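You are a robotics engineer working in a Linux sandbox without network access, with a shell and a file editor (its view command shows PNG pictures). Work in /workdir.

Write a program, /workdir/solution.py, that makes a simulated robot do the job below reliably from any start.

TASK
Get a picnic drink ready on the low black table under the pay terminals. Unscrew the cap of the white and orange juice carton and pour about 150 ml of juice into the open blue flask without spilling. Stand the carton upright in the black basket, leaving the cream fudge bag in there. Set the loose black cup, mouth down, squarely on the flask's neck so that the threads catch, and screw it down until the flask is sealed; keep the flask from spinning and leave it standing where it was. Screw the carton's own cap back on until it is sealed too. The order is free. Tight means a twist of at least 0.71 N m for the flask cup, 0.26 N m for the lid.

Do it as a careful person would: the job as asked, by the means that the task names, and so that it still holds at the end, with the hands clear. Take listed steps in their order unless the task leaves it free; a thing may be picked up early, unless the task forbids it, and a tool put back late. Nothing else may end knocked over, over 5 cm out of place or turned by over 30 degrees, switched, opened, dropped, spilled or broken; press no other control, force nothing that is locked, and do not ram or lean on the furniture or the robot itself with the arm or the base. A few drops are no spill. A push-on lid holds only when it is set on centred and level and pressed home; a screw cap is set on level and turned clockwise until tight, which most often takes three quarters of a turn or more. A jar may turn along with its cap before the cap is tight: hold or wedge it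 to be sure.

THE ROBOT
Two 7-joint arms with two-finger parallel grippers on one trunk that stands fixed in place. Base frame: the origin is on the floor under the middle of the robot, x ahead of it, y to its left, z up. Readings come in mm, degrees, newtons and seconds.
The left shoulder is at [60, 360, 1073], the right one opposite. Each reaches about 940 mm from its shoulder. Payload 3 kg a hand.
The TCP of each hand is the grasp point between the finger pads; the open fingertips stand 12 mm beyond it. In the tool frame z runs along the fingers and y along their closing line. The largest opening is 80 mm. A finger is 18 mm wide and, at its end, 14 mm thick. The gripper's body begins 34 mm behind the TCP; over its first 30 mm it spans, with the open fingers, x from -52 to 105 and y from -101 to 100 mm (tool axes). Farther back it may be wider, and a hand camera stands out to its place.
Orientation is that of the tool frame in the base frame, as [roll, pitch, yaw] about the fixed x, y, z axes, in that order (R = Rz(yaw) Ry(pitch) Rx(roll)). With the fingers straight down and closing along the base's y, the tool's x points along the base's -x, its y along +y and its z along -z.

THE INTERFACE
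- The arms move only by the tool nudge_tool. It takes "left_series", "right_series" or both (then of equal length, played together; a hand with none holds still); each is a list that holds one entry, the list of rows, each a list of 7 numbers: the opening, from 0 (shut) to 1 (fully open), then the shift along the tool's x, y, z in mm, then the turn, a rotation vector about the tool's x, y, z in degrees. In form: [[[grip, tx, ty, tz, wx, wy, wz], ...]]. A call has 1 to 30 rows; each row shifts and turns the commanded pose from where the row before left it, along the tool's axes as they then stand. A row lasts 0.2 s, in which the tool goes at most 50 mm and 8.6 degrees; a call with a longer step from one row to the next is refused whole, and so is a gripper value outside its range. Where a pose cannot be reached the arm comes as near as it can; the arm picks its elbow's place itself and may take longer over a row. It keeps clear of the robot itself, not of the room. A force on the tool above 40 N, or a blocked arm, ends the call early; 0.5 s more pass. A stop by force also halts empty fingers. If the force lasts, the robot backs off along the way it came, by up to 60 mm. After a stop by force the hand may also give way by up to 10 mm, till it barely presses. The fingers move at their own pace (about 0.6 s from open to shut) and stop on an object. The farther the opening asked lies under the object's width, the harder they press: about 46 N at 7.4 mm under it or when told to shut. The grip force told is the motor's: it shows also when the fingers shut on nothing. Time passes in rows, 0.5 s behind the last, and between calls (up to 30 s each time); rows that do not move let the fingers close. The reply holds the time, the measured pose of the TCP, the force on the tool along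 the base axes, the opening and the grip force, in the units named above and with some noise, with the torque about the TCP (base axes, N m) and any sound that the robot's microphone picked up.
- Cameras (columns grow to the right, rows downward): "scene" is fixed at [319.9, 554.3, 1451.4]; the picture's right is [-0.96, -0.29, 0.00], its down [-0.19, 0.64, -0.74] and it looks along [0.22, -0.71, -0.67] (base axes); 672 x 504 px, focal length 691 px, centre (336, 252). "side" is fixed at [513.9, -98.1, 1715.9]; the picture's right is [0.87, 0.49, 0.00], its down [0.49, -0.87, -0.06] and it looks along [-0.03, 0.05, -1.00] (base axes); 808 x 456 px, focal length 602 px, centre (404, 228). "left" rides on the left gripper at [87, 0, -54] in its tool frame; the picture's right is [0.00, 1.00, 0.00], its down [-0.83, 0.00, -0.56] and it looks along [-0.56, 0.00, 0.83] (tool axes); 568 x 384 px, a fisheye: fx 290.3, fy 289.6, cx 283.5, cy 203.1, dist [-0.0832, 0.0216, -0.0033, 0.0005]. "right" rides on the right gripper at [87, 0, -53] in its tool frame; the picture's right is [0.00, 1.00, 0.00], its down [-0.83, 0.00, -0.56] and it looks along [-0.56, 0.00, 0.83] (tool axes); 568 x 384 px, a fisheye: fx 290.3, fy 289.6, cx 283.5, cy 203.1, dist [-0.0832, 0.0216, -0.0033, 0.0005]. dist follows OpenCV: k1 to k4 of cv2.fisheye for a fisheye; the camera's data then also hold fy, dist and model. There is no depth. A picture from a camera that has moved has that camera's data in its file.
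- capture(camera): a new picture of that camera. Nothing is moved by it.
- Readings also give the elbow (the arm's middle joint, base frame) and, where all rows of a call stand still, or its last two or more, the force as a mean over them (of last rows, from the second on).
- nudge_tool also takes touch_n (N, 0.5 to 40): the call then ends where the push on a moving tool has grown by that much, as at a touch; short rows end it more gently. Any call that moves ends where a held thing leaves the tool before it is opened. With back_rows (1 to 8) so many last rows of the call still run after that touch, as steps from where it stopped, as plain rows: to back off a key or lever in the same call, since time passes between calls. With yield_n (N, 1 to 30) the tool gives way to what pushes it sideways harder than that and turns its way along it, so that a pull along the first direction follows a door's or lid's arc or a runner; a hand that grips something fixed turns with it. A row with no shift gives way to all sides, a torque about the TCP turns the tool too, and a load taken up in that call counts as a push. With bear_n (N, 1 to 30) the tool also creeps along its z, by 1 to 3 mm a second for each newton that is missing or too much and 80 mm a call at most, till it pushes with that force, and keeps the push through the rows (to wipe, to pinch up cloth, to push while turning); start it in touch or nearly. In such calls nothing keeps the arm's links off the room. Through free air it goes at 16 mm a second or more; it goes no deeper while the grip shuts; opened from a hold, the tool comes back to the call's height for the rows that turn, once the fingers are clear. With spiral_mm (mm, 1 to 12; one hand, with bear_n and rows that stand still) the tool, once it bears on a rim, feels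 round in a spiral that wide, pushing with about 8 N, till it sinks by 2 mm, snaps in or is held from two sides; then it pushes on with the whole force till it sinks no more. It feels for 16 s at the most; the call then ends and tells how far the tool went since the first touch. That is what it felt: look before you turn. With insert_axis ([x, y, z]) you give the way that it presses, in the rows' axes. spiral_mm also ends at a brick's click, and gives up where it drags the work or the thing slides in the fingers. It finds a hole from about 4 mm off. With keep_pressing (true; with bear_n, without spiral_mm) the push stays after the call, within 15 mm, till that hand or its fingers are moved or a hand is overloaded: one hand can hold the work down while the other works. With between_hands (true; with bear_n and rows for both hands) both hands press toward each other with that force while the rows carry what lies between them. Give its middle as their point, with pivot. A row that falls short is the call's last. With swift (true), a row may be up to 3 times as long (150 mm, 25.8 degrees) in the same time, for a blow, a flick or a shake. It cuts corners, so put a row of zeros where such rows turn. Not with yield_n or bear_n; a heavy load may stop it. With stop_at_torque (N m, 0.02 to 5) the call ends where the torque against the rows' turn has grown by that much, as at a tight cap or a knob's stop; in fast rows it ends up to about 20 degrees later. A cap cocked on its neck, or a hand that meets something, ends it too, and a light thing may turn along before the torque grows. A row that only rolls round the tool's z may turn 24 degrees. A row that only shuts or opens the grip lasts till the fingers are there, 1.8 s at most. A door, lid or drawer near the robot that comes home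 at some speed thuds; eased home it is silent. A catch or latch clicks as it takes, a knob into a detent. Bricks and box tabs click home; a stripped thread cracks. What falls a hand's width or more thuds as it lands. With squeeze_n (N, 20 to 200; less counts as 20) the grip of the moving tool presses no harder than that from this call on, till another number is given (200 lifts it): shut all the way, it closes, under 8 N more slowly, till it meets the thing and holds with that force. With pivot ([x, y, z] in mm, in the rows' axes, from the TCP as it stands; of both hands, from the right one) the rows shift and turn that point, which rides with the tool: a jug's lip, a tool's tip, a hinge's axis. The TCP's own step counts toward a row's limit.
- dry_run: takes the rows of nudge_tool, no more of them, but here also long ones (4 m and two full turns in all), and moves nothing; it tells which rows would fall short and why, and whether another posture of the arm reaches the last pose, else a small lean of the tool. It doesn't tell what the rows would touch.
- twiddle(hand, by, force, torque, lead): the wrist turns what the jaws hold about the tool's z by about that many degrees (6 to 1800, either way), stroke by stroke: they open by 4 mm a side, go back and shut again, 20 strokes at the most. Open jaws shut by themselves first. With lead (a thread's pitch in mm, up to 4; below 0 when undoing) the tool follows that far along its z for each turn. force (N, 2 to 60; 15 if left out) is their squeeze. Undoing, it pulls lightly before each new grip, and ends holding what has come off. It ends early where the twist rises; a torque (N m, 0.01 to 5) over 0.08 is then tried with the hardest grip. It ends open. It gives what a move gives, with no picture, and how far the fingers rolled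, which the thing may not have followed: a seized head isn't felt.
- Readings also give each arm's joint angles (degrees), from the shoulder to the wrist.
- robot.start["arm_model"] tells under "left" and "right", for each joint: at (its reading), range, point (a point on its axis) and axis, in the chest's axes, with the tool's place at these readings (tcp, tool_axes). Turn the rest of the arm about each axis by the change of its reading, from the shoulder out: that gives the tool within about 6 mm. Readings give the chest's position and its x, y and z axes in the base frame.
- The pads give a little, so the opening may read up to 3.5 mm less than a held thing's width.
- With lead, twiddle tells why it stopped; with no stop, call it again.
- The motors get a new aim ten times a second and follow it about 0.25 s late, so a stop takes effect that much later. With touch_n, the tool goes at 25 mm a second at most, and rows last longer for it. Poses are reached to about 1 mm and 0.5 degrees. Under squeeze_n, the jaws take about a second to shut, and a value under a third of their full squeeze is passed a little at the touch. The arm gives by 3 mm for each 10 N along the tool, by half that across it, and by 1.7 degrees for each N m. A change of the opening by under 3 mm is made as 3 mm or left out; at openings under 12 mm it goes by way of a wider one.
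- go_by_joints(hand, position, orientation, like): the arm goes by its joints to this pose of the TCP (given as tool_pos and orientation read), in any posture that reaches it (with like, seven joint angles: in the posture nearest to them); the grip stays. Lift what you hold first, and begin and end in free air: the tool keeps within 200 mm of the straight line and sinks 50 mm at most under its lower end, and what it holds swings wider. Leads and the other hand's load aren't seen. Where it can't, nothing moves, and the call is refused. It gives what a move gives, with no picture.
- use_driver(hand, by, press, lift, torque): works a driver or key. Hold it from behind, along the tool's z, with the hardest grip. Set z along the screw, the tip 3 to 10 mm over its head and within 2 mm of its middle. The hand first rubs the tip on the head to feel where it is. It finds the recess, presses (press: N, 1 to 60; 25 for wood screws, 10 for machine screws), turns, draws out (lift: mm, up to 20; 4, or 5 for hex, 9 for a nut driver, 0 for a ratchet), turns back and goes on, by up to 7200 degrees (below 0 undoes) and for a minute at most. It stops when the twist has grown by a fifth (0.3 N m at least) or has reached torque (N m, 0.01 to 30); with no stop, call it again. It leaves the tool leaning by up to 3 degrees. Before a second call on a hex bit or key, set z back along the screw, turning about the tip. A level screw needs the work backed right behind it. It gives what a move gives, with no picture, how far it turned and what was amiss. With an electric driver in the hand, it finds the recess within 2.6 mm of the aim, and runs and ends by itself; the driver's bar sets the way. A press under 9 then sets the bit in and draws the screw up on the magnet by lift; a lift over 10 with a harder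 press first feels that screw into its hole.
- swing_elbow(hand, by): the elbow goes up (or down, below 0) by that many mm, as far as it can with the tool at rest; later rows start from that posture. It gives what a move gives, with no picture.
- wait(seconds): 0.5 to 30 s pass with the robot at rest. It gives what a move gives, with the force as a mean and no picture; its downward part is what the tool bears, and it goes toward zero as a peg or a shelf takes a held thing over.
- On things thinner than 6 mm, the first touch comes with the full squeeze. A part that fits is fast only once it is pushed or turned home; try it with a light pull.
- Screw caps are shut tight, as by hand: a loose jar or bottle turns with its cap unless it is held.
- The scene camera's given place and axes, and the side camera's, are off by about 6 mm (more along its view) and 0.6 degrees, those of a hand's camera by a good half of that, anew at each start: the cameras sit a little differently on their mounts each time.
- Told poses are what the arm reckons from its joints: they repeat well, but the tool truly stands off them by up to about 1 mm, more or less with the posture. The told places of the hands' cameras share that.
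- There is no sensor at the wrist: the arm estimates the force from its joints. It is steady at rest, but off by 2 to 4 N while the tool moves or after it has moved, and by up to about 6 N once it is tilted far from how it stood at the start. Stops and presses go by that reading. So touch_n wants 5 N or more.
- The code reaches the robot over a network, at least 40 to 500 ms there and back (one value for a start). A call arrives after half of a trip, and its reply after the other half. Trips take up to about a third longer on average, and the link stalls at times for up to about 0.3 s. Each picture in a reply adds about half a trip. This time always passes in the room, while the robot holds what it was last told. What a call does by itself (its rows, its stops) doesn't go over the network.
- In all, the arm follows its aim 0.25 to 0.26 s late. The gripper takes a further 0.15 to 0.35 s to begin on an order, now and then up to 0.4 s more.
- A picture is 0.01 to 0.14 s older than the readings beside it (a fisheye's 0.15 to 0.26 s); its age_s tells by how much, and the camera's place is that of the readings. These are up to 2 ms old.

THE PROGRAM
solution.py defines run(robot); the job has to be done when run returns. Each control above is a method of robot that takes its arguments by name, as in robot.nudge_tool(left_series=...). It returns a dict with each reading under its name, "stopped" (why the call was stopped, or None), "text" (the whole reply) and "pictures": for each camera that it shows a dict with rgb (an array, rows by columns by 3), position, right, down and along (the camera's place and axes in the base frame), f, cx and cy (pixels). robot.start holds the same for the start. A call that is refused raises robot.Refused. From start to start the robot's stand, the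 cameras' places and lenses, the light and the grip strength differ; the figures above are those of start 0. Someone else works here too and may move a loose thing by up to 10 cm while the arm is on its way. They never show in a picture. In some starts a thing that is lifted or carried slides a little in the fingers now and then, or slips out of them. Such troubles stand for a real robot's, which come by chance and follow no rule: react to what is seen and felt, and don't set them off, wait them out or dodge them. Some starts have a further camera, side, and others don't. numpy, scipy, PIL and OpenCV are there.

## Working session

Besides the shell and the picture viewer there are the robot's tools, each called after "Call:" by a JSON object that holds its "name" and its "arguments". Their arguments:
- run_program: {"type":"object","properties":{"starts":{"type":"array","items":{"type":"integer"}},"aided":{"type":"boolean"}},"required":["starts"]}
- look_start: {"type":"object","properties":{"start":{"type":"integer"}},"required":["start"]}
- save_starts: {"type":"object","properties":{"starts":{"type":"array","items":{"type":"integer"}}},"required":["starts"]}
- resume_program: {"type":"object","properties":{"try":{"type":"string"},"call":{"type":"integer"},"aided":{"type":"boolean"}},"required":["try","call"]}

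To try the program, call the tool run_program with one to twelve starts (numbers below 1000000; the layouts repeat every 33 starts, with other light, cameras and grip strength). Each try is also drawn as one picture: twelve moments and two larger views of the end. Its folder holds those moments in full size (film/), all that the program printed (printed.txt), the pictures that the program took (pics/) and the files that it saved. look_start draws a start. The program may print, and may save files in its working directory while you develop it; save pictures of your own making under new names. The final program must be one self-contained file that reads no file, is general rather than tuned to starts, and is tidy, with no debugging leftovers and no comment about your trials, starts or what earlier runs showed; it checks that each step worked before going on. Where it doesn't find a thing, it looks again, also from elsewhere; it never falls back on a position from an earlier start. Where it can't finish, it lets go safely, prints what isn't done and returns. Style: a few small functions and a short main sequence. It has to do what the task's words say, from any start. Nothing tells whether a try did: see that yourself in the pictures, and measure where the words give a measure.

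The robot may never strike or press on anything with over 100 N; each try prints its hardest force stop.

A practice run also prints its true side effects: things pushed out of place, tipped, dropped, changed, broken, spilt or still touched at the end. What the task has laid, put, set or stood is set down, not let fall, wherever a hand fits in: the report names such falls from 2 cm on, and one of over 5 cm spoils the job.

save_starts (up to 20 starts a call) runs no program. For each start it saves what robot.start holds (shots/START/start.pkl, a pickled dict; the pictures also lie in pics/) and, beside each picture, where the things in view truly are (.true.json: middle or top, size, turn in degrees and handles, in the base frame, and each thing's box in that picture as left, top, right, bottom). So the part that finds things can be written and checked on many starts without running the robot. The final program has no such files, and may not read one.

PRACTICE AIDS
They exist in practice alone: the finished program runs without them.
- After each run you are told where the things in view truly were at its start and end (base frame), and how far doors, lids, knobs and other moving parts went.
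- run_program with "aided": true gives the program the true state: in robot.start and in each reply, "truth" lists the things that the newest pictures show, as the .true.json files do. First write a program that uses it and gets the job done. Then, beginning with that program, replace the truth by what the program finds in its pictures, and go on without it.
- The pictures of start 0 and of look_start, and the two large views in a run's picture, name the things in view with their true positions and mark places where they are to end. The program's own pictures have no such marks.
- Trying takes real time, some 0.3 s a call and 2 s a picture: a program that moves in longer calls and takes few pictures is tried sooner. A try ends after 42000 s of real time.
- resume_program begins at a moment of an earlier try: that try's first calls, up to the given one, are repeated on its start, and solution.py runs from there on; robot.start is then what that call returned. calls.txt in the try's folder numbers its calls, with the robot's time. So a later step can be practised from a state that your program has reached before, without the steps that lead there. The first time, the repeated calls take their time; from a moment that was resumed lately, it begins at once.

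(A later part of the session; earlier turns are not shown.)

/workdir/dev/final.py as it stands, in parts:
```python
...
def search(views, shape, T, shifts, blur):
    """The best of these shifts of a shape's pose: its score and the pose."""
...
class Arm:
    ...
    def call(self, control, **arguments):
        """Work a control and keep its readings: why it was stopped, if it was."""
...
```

```bash
cd /workdir/dev; for s in 23 27 24; do echo "== $s"; grep -h "WEIGH\|TIP\|POURED" ../runs/013_start$s/log.txt | awk '/TIP/{printf "\nTIP t=%s a=%s: ",$2,$3} /WEIGH/{printf "[%s %s p%.0f V%.0f k%s] ",$2,$4,$6,$8,$10} /POURED/{print "\n",$0}' | tail -6; tail -5 ../runs/013_start$s/log.txt | cut -c1-150 | head -2; done; grep -h "w=" ../runs/013_start18/log.txt | tail -1 | cut -c1-60
```

```text
== 23
TIP t=125.65 a=87.6: [127.25 -720.59 p3 V307 k1.28] [128.65 -721.57 p0 V256 k1.28] [129.95 -720.59 p0 V257 k1.28] [131.35 -719.61 p0 V259 k1.28] 
TIP t=132.15 a=90.5: [133.85 -810.78 p4 V259 k1.28] [135.15 -807.84 p4 V277 k1.28] [136.55 -805.88 p6 V292 k1.28] [137.95 -803.92 p8 V312 k1.28] 
TIP t=138.65 a=93.1: [140.35 -606.86 p26 V312 k1.28] [141.65 -599.02 p37 V331 k1.23] [143.05 -593.14 p39 V323 k1.22] [144.35 -590.2 p38 V312 k1.24] 
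TIP t=145.15 a=95.0: [146.95 -546.08 p62 V312 k1.24] [148.35 -536.27 p70 V307 k1.24] [149.95 -525.49 p82 V310 k1.23] [151.65 -513.73 p93 V315 k1.19] 
TIP t=152.35 a=96.8: [154.05 -503.92 p114 V315 k1.19] [155.45 -491.18 p126 V317 k1.19] [156.85 -480.39 p136 V319 k1.17] [158.55 -471.57 p144 V320 k1.15] 
    POURED 149.69
   POURED 149.69
#126 t=166.2 w=6034 r nudge_tool {'right_series': 3} -> [497.6, 16.4, 856.1] tilt 0.0 gw 64.8 gf 24.9 F [1.7, -2.4, -4.1] Mz 0.01 0.08 
== 27
TIP t=133.55 a=87.4: [135.45 -341.18 p27 V425 k1.27] [137.15 -338.24 p5 V329 k1.28] [138.75 -337.25 p2 V310 k1.28] [140.45 -338.24 p1 V276 k1.28] 
TIP t=141.15 a=90.4: [143.15 -377.45 p7 V276 k1.28] [144.65 -376.47 p1 V227 k1.28] [146.15 -375.49 p1 V227 k1.28] [147.55 -378.43 p0 V217 k1.28] 
TIP t=148.35 a=93.3: [150.35 -405.88 p6 V217 k1.28] [152.05 -390.2 p41 V324 k1.34] [153.45 -377.45 p54 V330 k1.34] [155.05 -369.61 p62 V331 k1.34] 
TIP t=155.75 a=95.0: [157.75 -405.88 p88 V331 k1.34] [159.25 -398.04 p98 V330 k1.34] [160.95 -386.27 p108 V331 k1.31] [162.65 -378.43 p115 V331 k1.31] 
TIP t=163.45 a=96.3: [165.15 -302.94 p132 V331 k1.31] [166.55 -295.1 p141 V331 k1.31] 
    POURED 150.04
   POURED 150.04
#130 t=175.6 w=6886 r nudge_tool {'right_series': 3} -> [499.0, 17.6, 857.5] tilt 0.3 gw 65.1 gf 27.7 F [-0.5, -0.8, -2.4] Mz -0.07 -0.04 
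== 24
TIP t=132.25 a=83.8: [134.65 -505.88 p3 V361 k1.29] [136.75 -500.98 p8 V471 k1.28] [138.75 -499.02 p9 V479 k1.28] 
TIP t=139.75 a=86.2: [142.15 -452.94 p29 V479 k1.28] [144.35 -451.96 p1 V287 k1.28] [146.45 -451.96 p0 V279 k1.28] 
TIP t=147.45 a=89.6: [149.85 -518.63 p5 V279 k1.28] [151.85 -507.84 p31 V414 k1.28] [153.95 -500.98 p36 V411 k1.29] 
TIP t=155.05 a=91.9: [157.45 -378.43 p70 V411 k1.29] [159.55 -360.78 p88 V413 k1.29] [161.75 -354.9 p98 V410 k1.33] 
TIP t=162.85 a=93.2: [165.35 -295.1 p124 V410 k1.33] [167.45 -278.43 p136 V412 k1.3] [169.55 -267.65 p144 V413 k1.26] 
    POURED 149.81
   POURED 149.81
#97 t=178.0 w=6587 r nudge_tool {'right_series': 3} -> [497.8, 67.4, 856.8] tilt 0.3 gw 65.7 gf 27.7 F [-2.5, -2.6, -2.2] Mz -0.16 0.64 
#247 t=403.3 w=8535 r nudge_tool {'right_series': 11} -> [50
```

View /workdir/runs/013_start26/film.png

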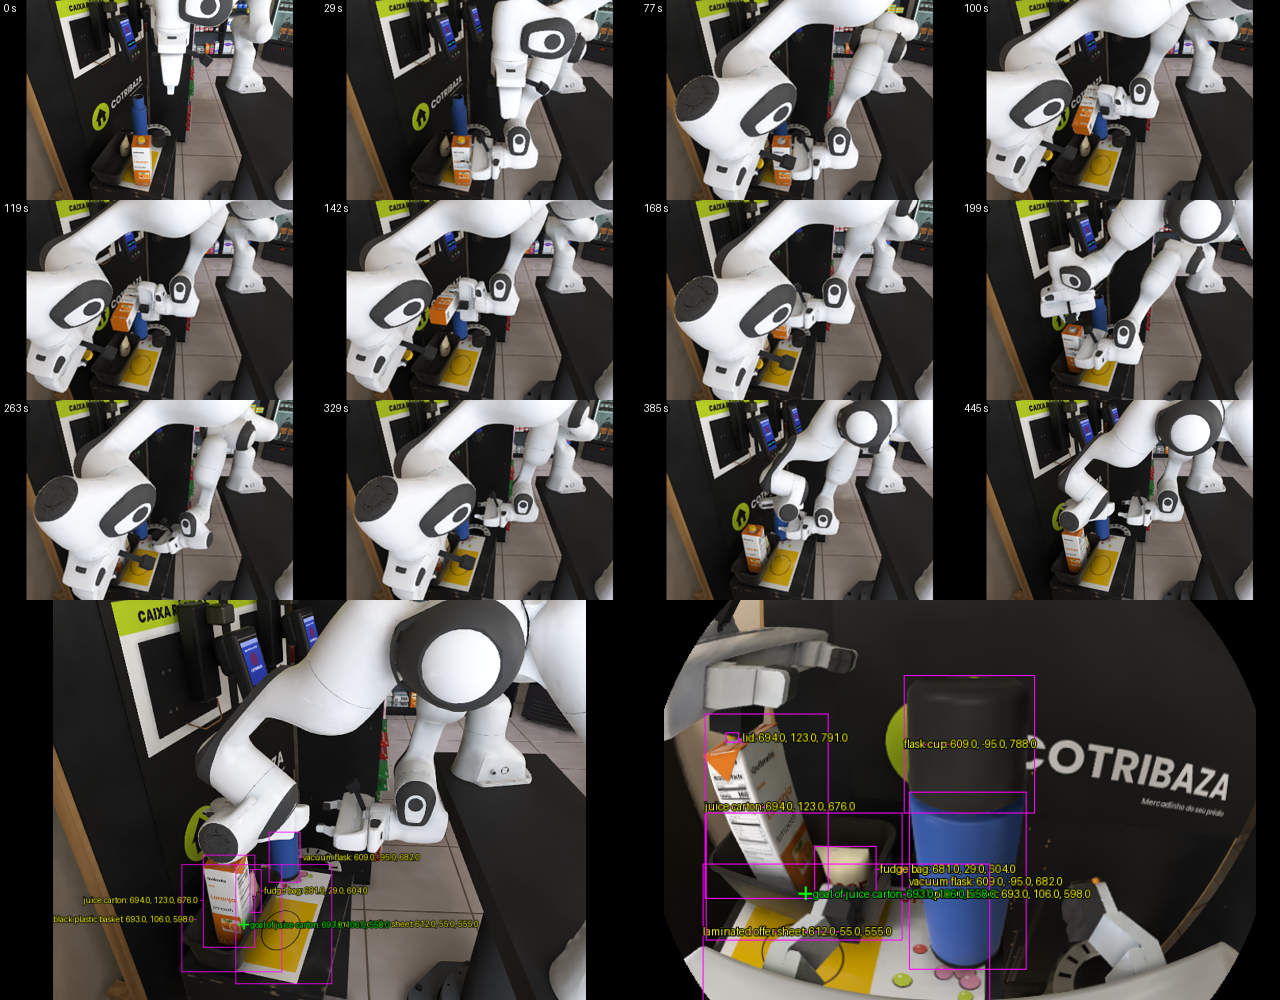

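```bash
cd /workdir/dev; cat > cal.py <<'E'
import re,sys,numpy as np
from scipy.optimize import least_squares
np.set_printoptions(precision=1,suppress=True,linewidth=220)
def load(run,s):
    L=open(f'/workdir/runs/{run}_start{s}/log.txt').read().split('\n'); seg=[]; last=None
    for i,l in enumerate(L):
        a=l.split()
        if not a: continue
        if a[0]=='TIP': seg.append(dict(t=float(a[1]),tilt=float(a[2]),w=[],rows=last[1]))
        elif a[0]=='WEIGH' and seg: seg[-1]['w'].append((float(a[1]),float(a[3])))
        elif a[0]=='POURED': back=last; break
        elif a[0][0]=='#' and 'nudge_tool' in l: last=(float(a[1][2:]),int(re.search(r"series': (\d+)",l).group(1)),int(a[0][1:]))
    C={int(l.split()[0]):float(l.split()[1]) for l in open(f'/workdir/runs/{run}_start{s}/calls.txt') if l[0].isdigit()}
    return seg,back,C,L
def kept(t,sl=1): return 14.2*np.clip(22+sl*np.linspace(14,229,100)/np.tan(np.radians(t)),0,66).mean()
TT=np.arange(50,125,.1); KK=np.array([kept(t) for t in TT])
def sim(seg,tb,V0,k,n=2,sl=1,lag=0):
    seg=[s for s in seg if s['tilt']>76]; plan=[(0,75)]
    for s in seg: plan+=[(s['t']-.1,plan[-1][1]),(s['t']+.1,s['tilt'])]
    plan+=[(tb,plan[-1][1]),(tb+1.6,plan[-1][1]-32)]
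    T=np.arange(seg[0]['t']-1,tb+2,.05); eq=np.interp(90+(np.interp(T,*zip(*plan))-90)*sl,TT,KK); V=V0; out=[]
    for q in eq: V-=.05*k*6400*(max(0,V-q)/80)**n; out.append(V0-V)
    return T,np.array(out),seg
def resid(seg,tb,V0,k,gain=1,n=2,sl=1,lag=0):
    T,out,seg=sim(seg,tb,V0,k,n,sl); R=[]
    for s in seg:
        w=np.array(s['w'])
        if len(w)<2: continue
        r=w[:,1]-gain*np.interp(w[:,0]-lag,T,out); R.append(r-r.mean())
    return R,out[-1]
def tback(run,s):
    seg,back,C,L=load(run,s); 
    # rows of the tip-back: the last call(s) before POURED
    rows=back[1]; t0=back[0]-.5-.2*rows
    return seg,back,t0
if __name__=='__main__':
  for s,true in((23,128),(24,151),(25,149),(27,142),(31,147)):
    seg,back,C,L=load('013',s); i=[j for j,l in enumerate(L) if 'POURED' in l][0]
    print(s,[l[:75] for l in L[i-4:i] if l[0]=='#'], 'last weigh',seg[-1]['w'][-1])
E
python3 cal.py
```

```text
23 ["#124 t=158.8 w=5553 r wait {'seconds': 0.5} -> [546.9, -46.6, 856.9] tilt 9", "#125 t=165.0 w=6026 r nudge_tool {'right_series': 28} -> [555.4, -1.3, 855."] last weigh (158.55, -471.57)
24 ["#95 t=169.8 w=6095 r wait {'seconds': 0.5} -> [547.5, 2.6, 853.3] tilt 93.2", "#96 t=176.5 w=6571 r nudge_tool {'right_series': 29} -> [555.3, 48.8, 858.1"] last weigh (169.55, -267.65)
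25 ["#132 t=149.7 w=5900 r wait {'seconds': 0.5} -> [547.1, -46.3, 854.3] tilt 9", "#133 t=156.0 w=6399 r nudge_tool {'right_series': 29} -> [555.6, -1.8, 855."] last weigh (149.45, -313.73)
27 ["#127 t=166.8 w=6469 r wait {'seconds': 0.5} -> [548.5, -47.8, 857.3] tilt 9", "#128 t=173.5 w=6860 r nudge_tool {'right_series': 30} -> [556.5, -1.2, 858.", "#129 t=174.3 w=6875 r nudge_tool {'right_series': 1} -> [556.4, -1.6, 857.8"] last weigh (166.55, -295.1)
31 ["#135 t=184.5 w=6125 r wait {'seconds': 0.5} -> [547.2, -48.3, 855.1] tilt 9", "#136 t=190.9 w=6536 r nudge_tool {'right_series': 29} -> [554.6, -0.1, 858."] last weigh (184.25, -292.16)
```

```bash
cd /workdir/dev; python3 - <<'E'
import cv2,numpy as np,glob
ims=[]
for s in (18,20,21,26,28,29,30,23):
    im=cv2.imread(f'/workdir/runs/013_start{s}/film.png')[600:,640:]; im=np.clip(im*1.4,0,255).astype(np.uint8)[:,200:620]; cv2.putText(im,str(s),(5,25),0,.9,(0,0,255),2); ims.append(im)
cv2.imwrite('m1.png',np.vstack([np.hstack(ims[:4]),np.hstack(ims[4:])]))
E
```

```text
(no output)
```

View /workdir/dev/m1.png

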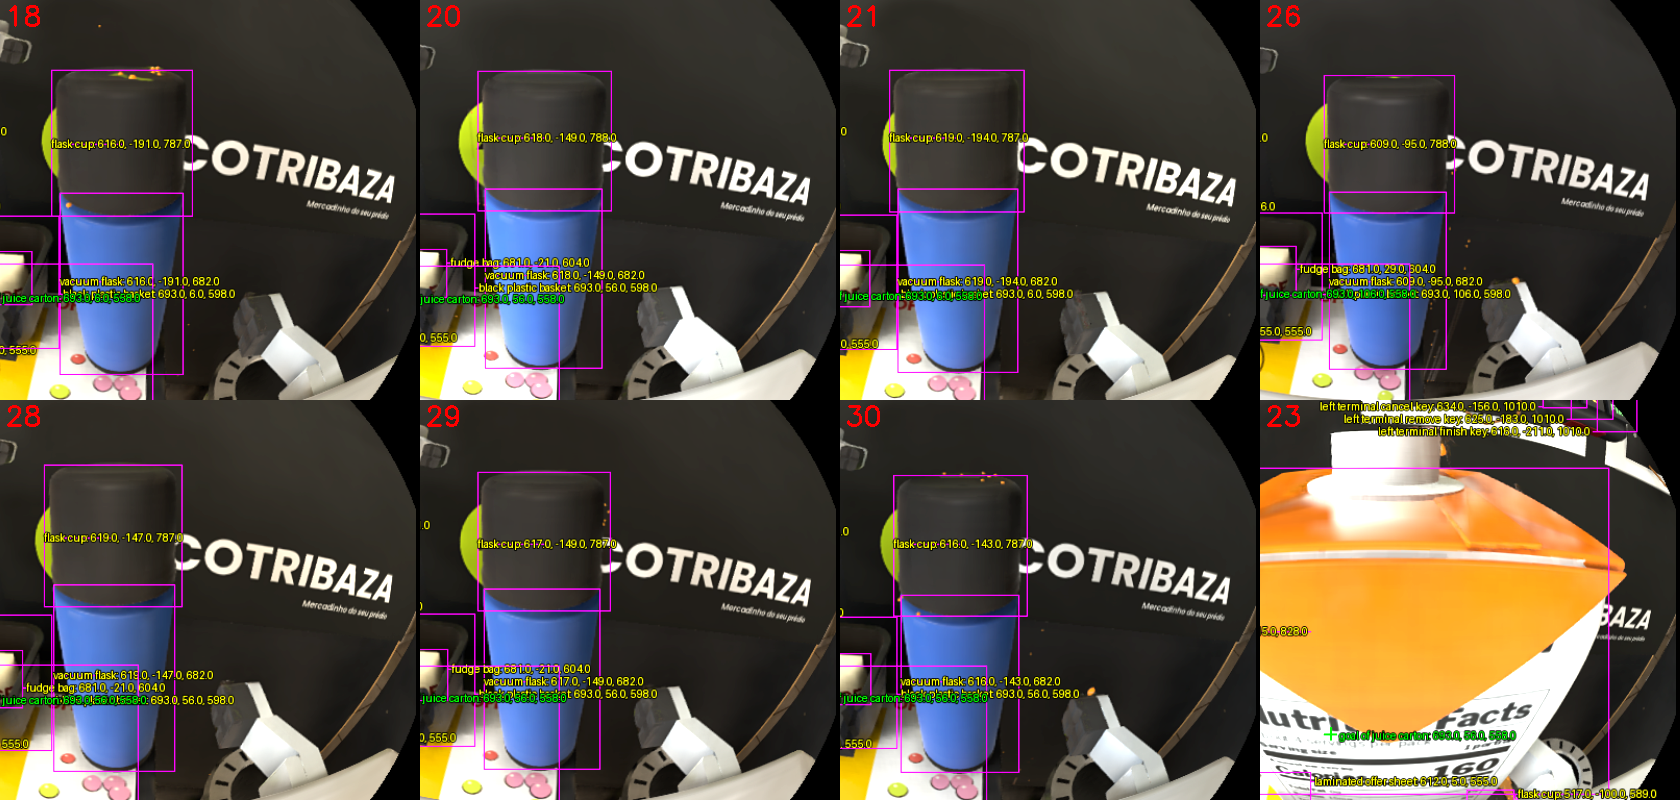

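```bash
cd /workdir/dev; cat > pp.py <<'E'
import sys,re,cv2,numpy as np
run=sys.argv[1]; rows=[]
for s in sys.argv[2:]:
    L=open(f'/workdir/runs/{run}_start{s}/log.txt').read().split('\n'); a=[i for i,l in enumerate(L) if 'mouth_shape' in l][0]; b=[i for i,l in enumerate(L) if 'POURED' in l][0]
    c=[(int(l.split()[0][1:]),float(re.search(r'tilt ([\d.]+)',l).group(1))) for l in L[a:b] if 'capture' in l and l[0]=='#'][-11:]
    ims=[]
    for n,t in c[::2]:
        im=cv2.imread(f'/workdir/runs/{run}_start{s}/c{n:03d}_right.png')[0:210,250:560]; im=np.clip(im*1.4,0,255).astype(np.uint8); cv2.putText(im,f'{s}:{n} {t}',(5,200),0,.6,(255,0,0),2); ims.append(im)
    rows.append(np.hstack(ims))
cv2.imwrite('m1.png',np.vstack(rows))
E
python3 pp.py 013 18 26 30 29 20; for s in 18 20 21 26 28 29 30; do echo "== $s"; grep -h -A0 "mouth_shape 1\|flask_shape 9" ../runs/013_start$s/log.txt | head -2 | cut -c1-110; grep -h "WEIGH\|TIP\|POURED" ../runs/013_start$s/log.txt | awk '/TIP/{printf "\nTIP a=%s: ",$3} /WEIGH/{printf "[%s %s p%.0f V%.0f] ",$2,$4,$6,$8}' | tail -4; echo; done
```

```text
== 18
   locate flask_shape 9 support 0.82 foot [619.0, -200.1, 555.8] yaw -0.09 z [-0.0, 0.0, 100.0] moved 4.94
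--
TIP a=89.6: [129.75 -168.63 p4 V275] [131.25 -167.65 p1 V238] [132.75 -161.76 p6 V296] [134.35 -161.76 p2 V253] 
TIP a=92.2: [136.95 -90.2 p9 V253] [138.45 -76.47 p46 V364] [139.95 -66.67 p57 V367] [141.55 -59.8 p63 V366] 
TIP a=94.0: [144.15 0.0 p89 V366] [145.75 12.75 p101 V365] [147.25 25.49 p112 V367] [148.95 31.37 p119 V366] 
TIP a=95.0: [151.45 64.71 p135 V366] [152.95 75.49 p144 V367] 
== 20
   locate flask_shape 9 support 0.82 foot [616.8, -150.8, 555.5] yaw -0.12 z [-0.1, 0.0, 100.0] moved 4.76
--
TIP a=93.2: [136.95 -754.9 p4 V214] [138.15 -750.0 p11 V268] [139.45 -745.1 p18 V284] [140.85 -740.2 p23 V287] 
TIP a=95.3: [143.25 -608.82 p46 V287] [144.65 -597.06 p58 V287] [146.45 -586.27 p68 V286] [147.75 -577.45 p76 V288] 
TIP a=97.9: [150.25 -675.49 p101 V288] [151.75 -654.9 p115 V288] [153.15 -642.16 p124 V290] [154.65 -632.35 p132 V291] 
TIP a=98.6: [157.05 -479.41 p144 V291] 
== 21
   locate flask_shape 9 support 0.84 foot [614.5, -205.3, 555.6] yaw -0.18 z [0.0, 0.0, 100.0] moved 9.95
--
TIP a=89.3: [137.85 -105.88 p5 V286] [139.65 -106.86 p0 V229] [141.65 -105.88 p0 V230] 
TIP a=92.2: [145.05 -187.25 p5 V230] [147.05 -175.49 p33 V340] [148.95 -167.65 p42 V341] 
TIP a=94.2: [152.05 -117.65 p71 V341] [153.95 -103.92 p85 V341] [155.85 -94.12 p95 V340] 
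TIP a=96.2: [159.05 -53.92 p127 V340] [161.05 -39.22 p142 V340] 
== 26
   locate flask_shape 9 support 0.74 foot [617.1, -96.3, 555.4] yaw 0.12 z [-0.0, 0.0, 100.0] moved 2.18
--
TIP a=87.6: [127.55 -465.69 p3 V303] [129.15 -463.73 p1 V288] [130.85 -463.73 p1 V268] [132.45 -465.69 p0 V257] 
TIP a=90.7: [135.25 -428.43 p4 V257] [136.85 -415.69 p37 V397] [138.45 -406.86 p46 V399] [140.15 -401.96 p50 V395] 
TIP a=92.6: [142.95 -361.76 p76 V395] [144.65 -347.06 p91 V396] [146.25 -335.29 p101 V398] [147.95 -328.43 p108 V397] 
TIP a=94.3: [150.75 -261.76 p133 V397] 
== 28
   locate flask_shape 9 support 0.82 foot [614.3, -152.0, 555.2] yaw -0.21 z [0.1, -0.0, 100.0] moved 5.21
--
TIP a=89.5: [132.05 124.51 p3 V275] [133.65 126.47 p1 V257] [135.15 126.47 p1 V240] [136.75 126.47 p0 V234] 
TIP a=92.5: [139.25 128.43 p6 V234] [140.75 137.25 p24 V324] [142.15 146.08 p37 V335] [143.65 147.06 p38 V327] 
TIP a=94.7: [146.25 212.75 p66 V327] [147.75 224.51 p77 V325] [149.35 234.31 p86 V324] [150.95 244.12 p96 V327] 
TIP a=96.4: [153.65 237.25 p120 V327] [155.15 250.0 p132 V327] [156.85 257.84 p141 V326] 
== 29
   locate flask_shape 9 support 0.85 foot [616.8, -152.9, 555.2] yaw -0.28 z [-0.0, -0.0, 100.0] moved 5.74
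--
TIP a=87.1: [117.75 -546.08 p2 V309] [118.95 -545.1 p1 V279] [120.25 -548.04 p0 V265] [121.55 -550.0 p0 V260] 
TIP a=90.3: [123.75 -589.22 p3 V260] [125.05 -572.55 p36 V416] [126.25 -566.67 p39 V409] [127.55 -557.84 p51 V416] 
TIP a=91.7: [129.85 -440.2 p72 V416] [131.35 -431.37 p80 V413] [132.55 -420.59 p90 V416] [133.85 -414.71 p96 V415] 
TIP a=93.7: [136.15 -412.75 p121 V415] [137.45 -396.08 p136 V416] 
== 30
   locate flask_shape 9 support 0.78 foot [618.5, -152.7, 555.7] yaw 0.05 z [-0.0, 0.0, 100.0] moved 5.66
--
TIP a=92.7: [174.05 -157.84 p4 V222] [175.65 -159.8 p0 V178] [177.05 -158.82 p0 V179] [178.55 -158.82 p0 V177] 
TIP a=95.8: [181.25 -368.63 p7 V177] [182.75 -352.94 p39 V249] [184.25 -339.22 p54 V257] [185.75 -330.39 p64 V260] 
TIP a=99.2: [188.35 -309.8 p91 V260] [189.95 -286.27 p106 V261] [191.45 -272.55 p117 V263] [192.95 -260.78 p125 V265] 
TIP a=101.8: [195.65 -323.53 p141 V265] 
```

View /workdir/dev/m1.png

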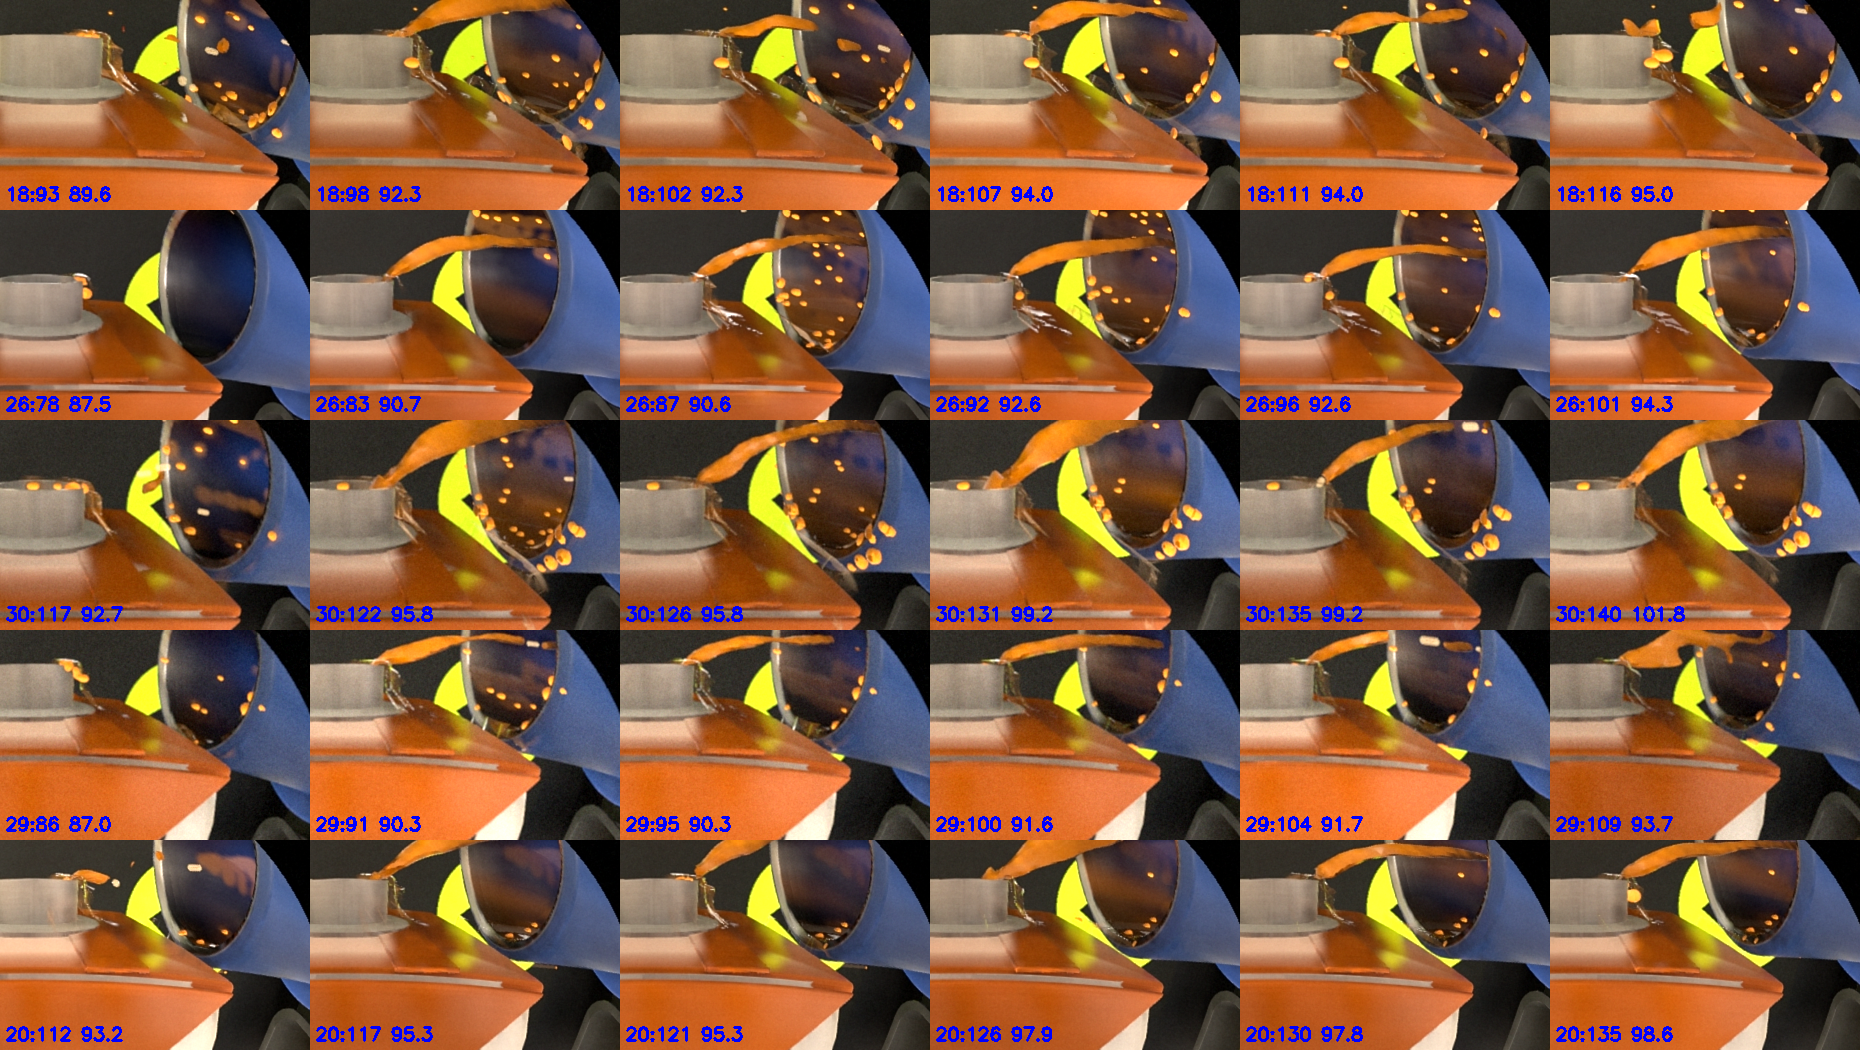

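```bash
cd /workdir/dev; for s in 18 20 21 26 28 29 30 23 24 25 27 31; do grep -h "mouth_shape" ../runs/013_start$s/log.txt | cut -c10-75 | tr '\n' '|'; echo " $s"; done; cat >> cal.py <<'E'
def tb(run,s):
    seg,back,C,L=load(run,s); i=[j for j,l in enumerate(L) if 'POURED' in l][0]; c=[l for l in L[i-4:i] if l[0]=='#']
    j=max(k for k,l in enumerate(c) if ' wait ' in l or 'capture' in l); n=[int(re.search(r"series': (\d+)",l).group(1)) for l in c[j+1:]]
    t0=float(c[j+1].split()[1][2:])-.5-.2*n[0]; return seg,t0+.2*(sum(n)-25)+.25
if __name__=='__main__':
  D={s:tb('013',s)+(t,) for s,t in((23,128),(24,151),(25,149),(27,142),(31,147))}
  for s,(seg,t,true) in D.items():
    for name,x0,f in(('free',[330,1.27],lambda x:np.concatenate(resid(seg,t,x[0],x[1]*1e-3)[0])),
                     ('tied',[330,1.27],lambda x:np.r_[np.concatenate(resid(seg,t,x[0],x[1]*1e-3)[0]),3*(resid(seg,t,x[0],x[1]*1e-3)[1]-true)])):
        x0[0]=kept(seg[-1]['tilt'])+210
        r=least_squares(f,x0,x_scale=[10,.1],diff_step=1e-3); R,tot=resid(seg,t,r.x[0],r.x[1]*1e-3)
        print(s,name,'V0 %.0f k %.2f total %.0f true %d rms %.2f'%(*r.x,tot,true,np.concatenate(R).std()),*R[-5:])
E
python3 cal.py | tail -10
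```

```text
 mouth_shape 1 support 0.98 foot [620.8, -195.7, 555.7] yaw -0.3 z| mouth_shape 9 support 0.98 foot [620.8, -195.7, 555.7] yaw -0.22 | 18
 mouth_shape 1 support 0.97 foot [621.9, -146.1, 555.4] yaw -0.1 z| mouth_shape 9 support 0.97 foot [621.9, -146.1, 555.4] yaw -0.11 | 20
 mouth_shape 1 support 0.81 foot [619.8, -194.3, 555.5] yaw 0.53 z| mouth_shape 9 support 0.82 foot [619.8, -194.3, 555.5] yaw 0.45 z| 21
 mouth_shape 1 support 0.98 foot [621.6, -96.8, 555.5] yaw -0.25 z| mouth_shape 9 support 0.98 foot [621.6, -96.8, 555.5] yaw -0.29 z| 26
 mouth_shape 1 support 0.97 foot [621.9, -146.2, 555.2] yaw -0.22 | mouth_shape 9 support 0.98 foot [621.9, -146.2, 555.2] yaw -0.27 | 28
 mouth_shape 1 support 0.83 foot [619.0, -144.0, 555.1] yaw 0.24 z| mouth_shape 9 support 0.81 foot [619.0, -144.0, 555.1] yaw 0.06 z| 29
 mouth_shape 1 support 0.99 foot [620.9, -146.5, 555.6] yaw -0.74 | mouth_shape 9 support 0.97 foot [621.0, -146.5, 555.6] yaw -0.73 | 30
 mouth_shape 1 support 1.0 foot [620.6, -146.2, 555.2] yaw -0.22 z| mouth_shape 9 support 1.0 foot [620.6, -146.2, 555.2] yaw -0.26 z| 23
 mouth_shape 1 support 0.85 foot [621.2, -96.0, 555.7] yaw 0.15 z | mouth_shape 9 support 0.85 foot [621.2, -96.0, 555.7] yaw 0.15 z | 24
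 mouth_shape 1 support 0.83 foot [620.4, -146.4, 555.0] yaw 0.36 z| mouth_shape 9 support 0.82 foot [620.4, -146.4, 555.0] yaw 0.29 z| 25
 mouth_shape 1 support 0.99 foot [621.2, -146.1, 556.1] yaw -0.62 | mouth_shape 9 support 0.99 foot [621.3, -146.1, 556.1] yaw -0.6 z| 27
 mouth_shape 1 support 0.95 foot [620.8, -144.7, 555.2] yaw -0.23 | mouth_shape 9 support 0.93 foot [620.8, -144.7, 555.2] yaw -0.32 | 31
23 free V0 366 k 0.39 total 143 true 128 rms 1.21 [ 0. -1.  0.  1.] [-0.6  0.3  0.1  0.1] [ 1.   1.4  0.2 -2.7] [-0.6 -1.1 -0.4  2.1] [-2.8 -0.2  1.7  1.3]
23 tied V0 354 k 0.36 total 128 true 128 rms 1.36 [ 0. -1.  0.  1.] [-1.6 -0.   0.5  1.2] [-0.6  1.   0.8 -1.3] [-1.8 -1.4  0.   3.2] [-3.4 -0.4  1.9  1.8]
24 free V0 461 k 0.34 total 138 true 151 rms 1.78 [-3.9  1.   2.9] [ 0.1  0.3 -0.4] [-0.6  1.  -0.4] [-0.2  3.3 -3.1] [-3.1  1.3  1.8]
24 tied V0 467 k 0.39 total 151 true 151 rms 1.86 [-3.9  1.   2.9] [ 0.5  0.3 -0.8] [ 0.8  0.9 -1.7] [ 0.8  3.1 -3.9] [-2.8  1.2  1.6]
25 free V0 352 k 1.40 total 149 true 149 rms 1.02 [-1.4 -0.4  0.6  0.6  0.6] [ 0.3  0.9  0.7 -0.1 -1.8] [-1.2 -0.2  0.5  1. ] [-3.2 -0.8  1.7  2.3] [-0.1  0.1]
25 tied V0 352 k 1.40 total 149 true 149 rms 1.02 [-1.4 -0.4  0.6  0.6  0.6] [ 0.3  0.9  0.7 -0.1 -1.8] [-1.2 -0.2  0.5  1. ] [-3.2 -0.8  1.7  2.3] [-0.1  0.1]
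27 free V0 328 k 1.74 total 156 true 142 rms 2.16 [-2.5  0.5  1.5  0.5] [ 1.7  1.1  0.7 -3.4] [-2.9 -2.   2.2  2.7] [ 1.2 -2.4  0.1  1.1] [ 0.3 -0.3]
27 tied V0 321 k 1.36 total 142 true 142 rms 2.25 [-2.5  0.5  1.5  0.5] [ 0.6  0.8  1.1 -2.5] [-4.6 -1.9  2.9  3.7] [ 1.2 -2.2  0.1  0.8] [ 0.3 -0.3]
31 free V0 359 k 2.13 total 159 true 147 rms 1.60 [ 2.2  1.2 -0.7 -2.7] [-0.9  1.7  0.5 -1.4] [ 0.1 -1.8  1.1  0.6] [ 0.1  0.9 -0.9 -0.1] [ 0.1 -0.1]
31 tied V0 358 k 1.49 total 147 true 147 rms 1.65 [ 2.2  1.2 -0.7 -2.7] [-1.5  1.6  0.8 -0.9] [-1.3 -1.5  1.8  1.1] [ 0.4  1.3 -1.  -0.7] [ 0.2 -0.2]/workdir/dev/cal.py:22: RuntimeWarning: overflow encountered in scalar power
  for q in eq: V-=.05*k*6400*(max(0,V-q)/80)**n; out.append(V0-V)
/workdir/dev/cal.py:29: RuntimeWarning: invalid value encountered in subtract
  r=w[:,1]-gain*np.interp(w[:,0]-lag,T,out); R.append(r-r.mean())
```

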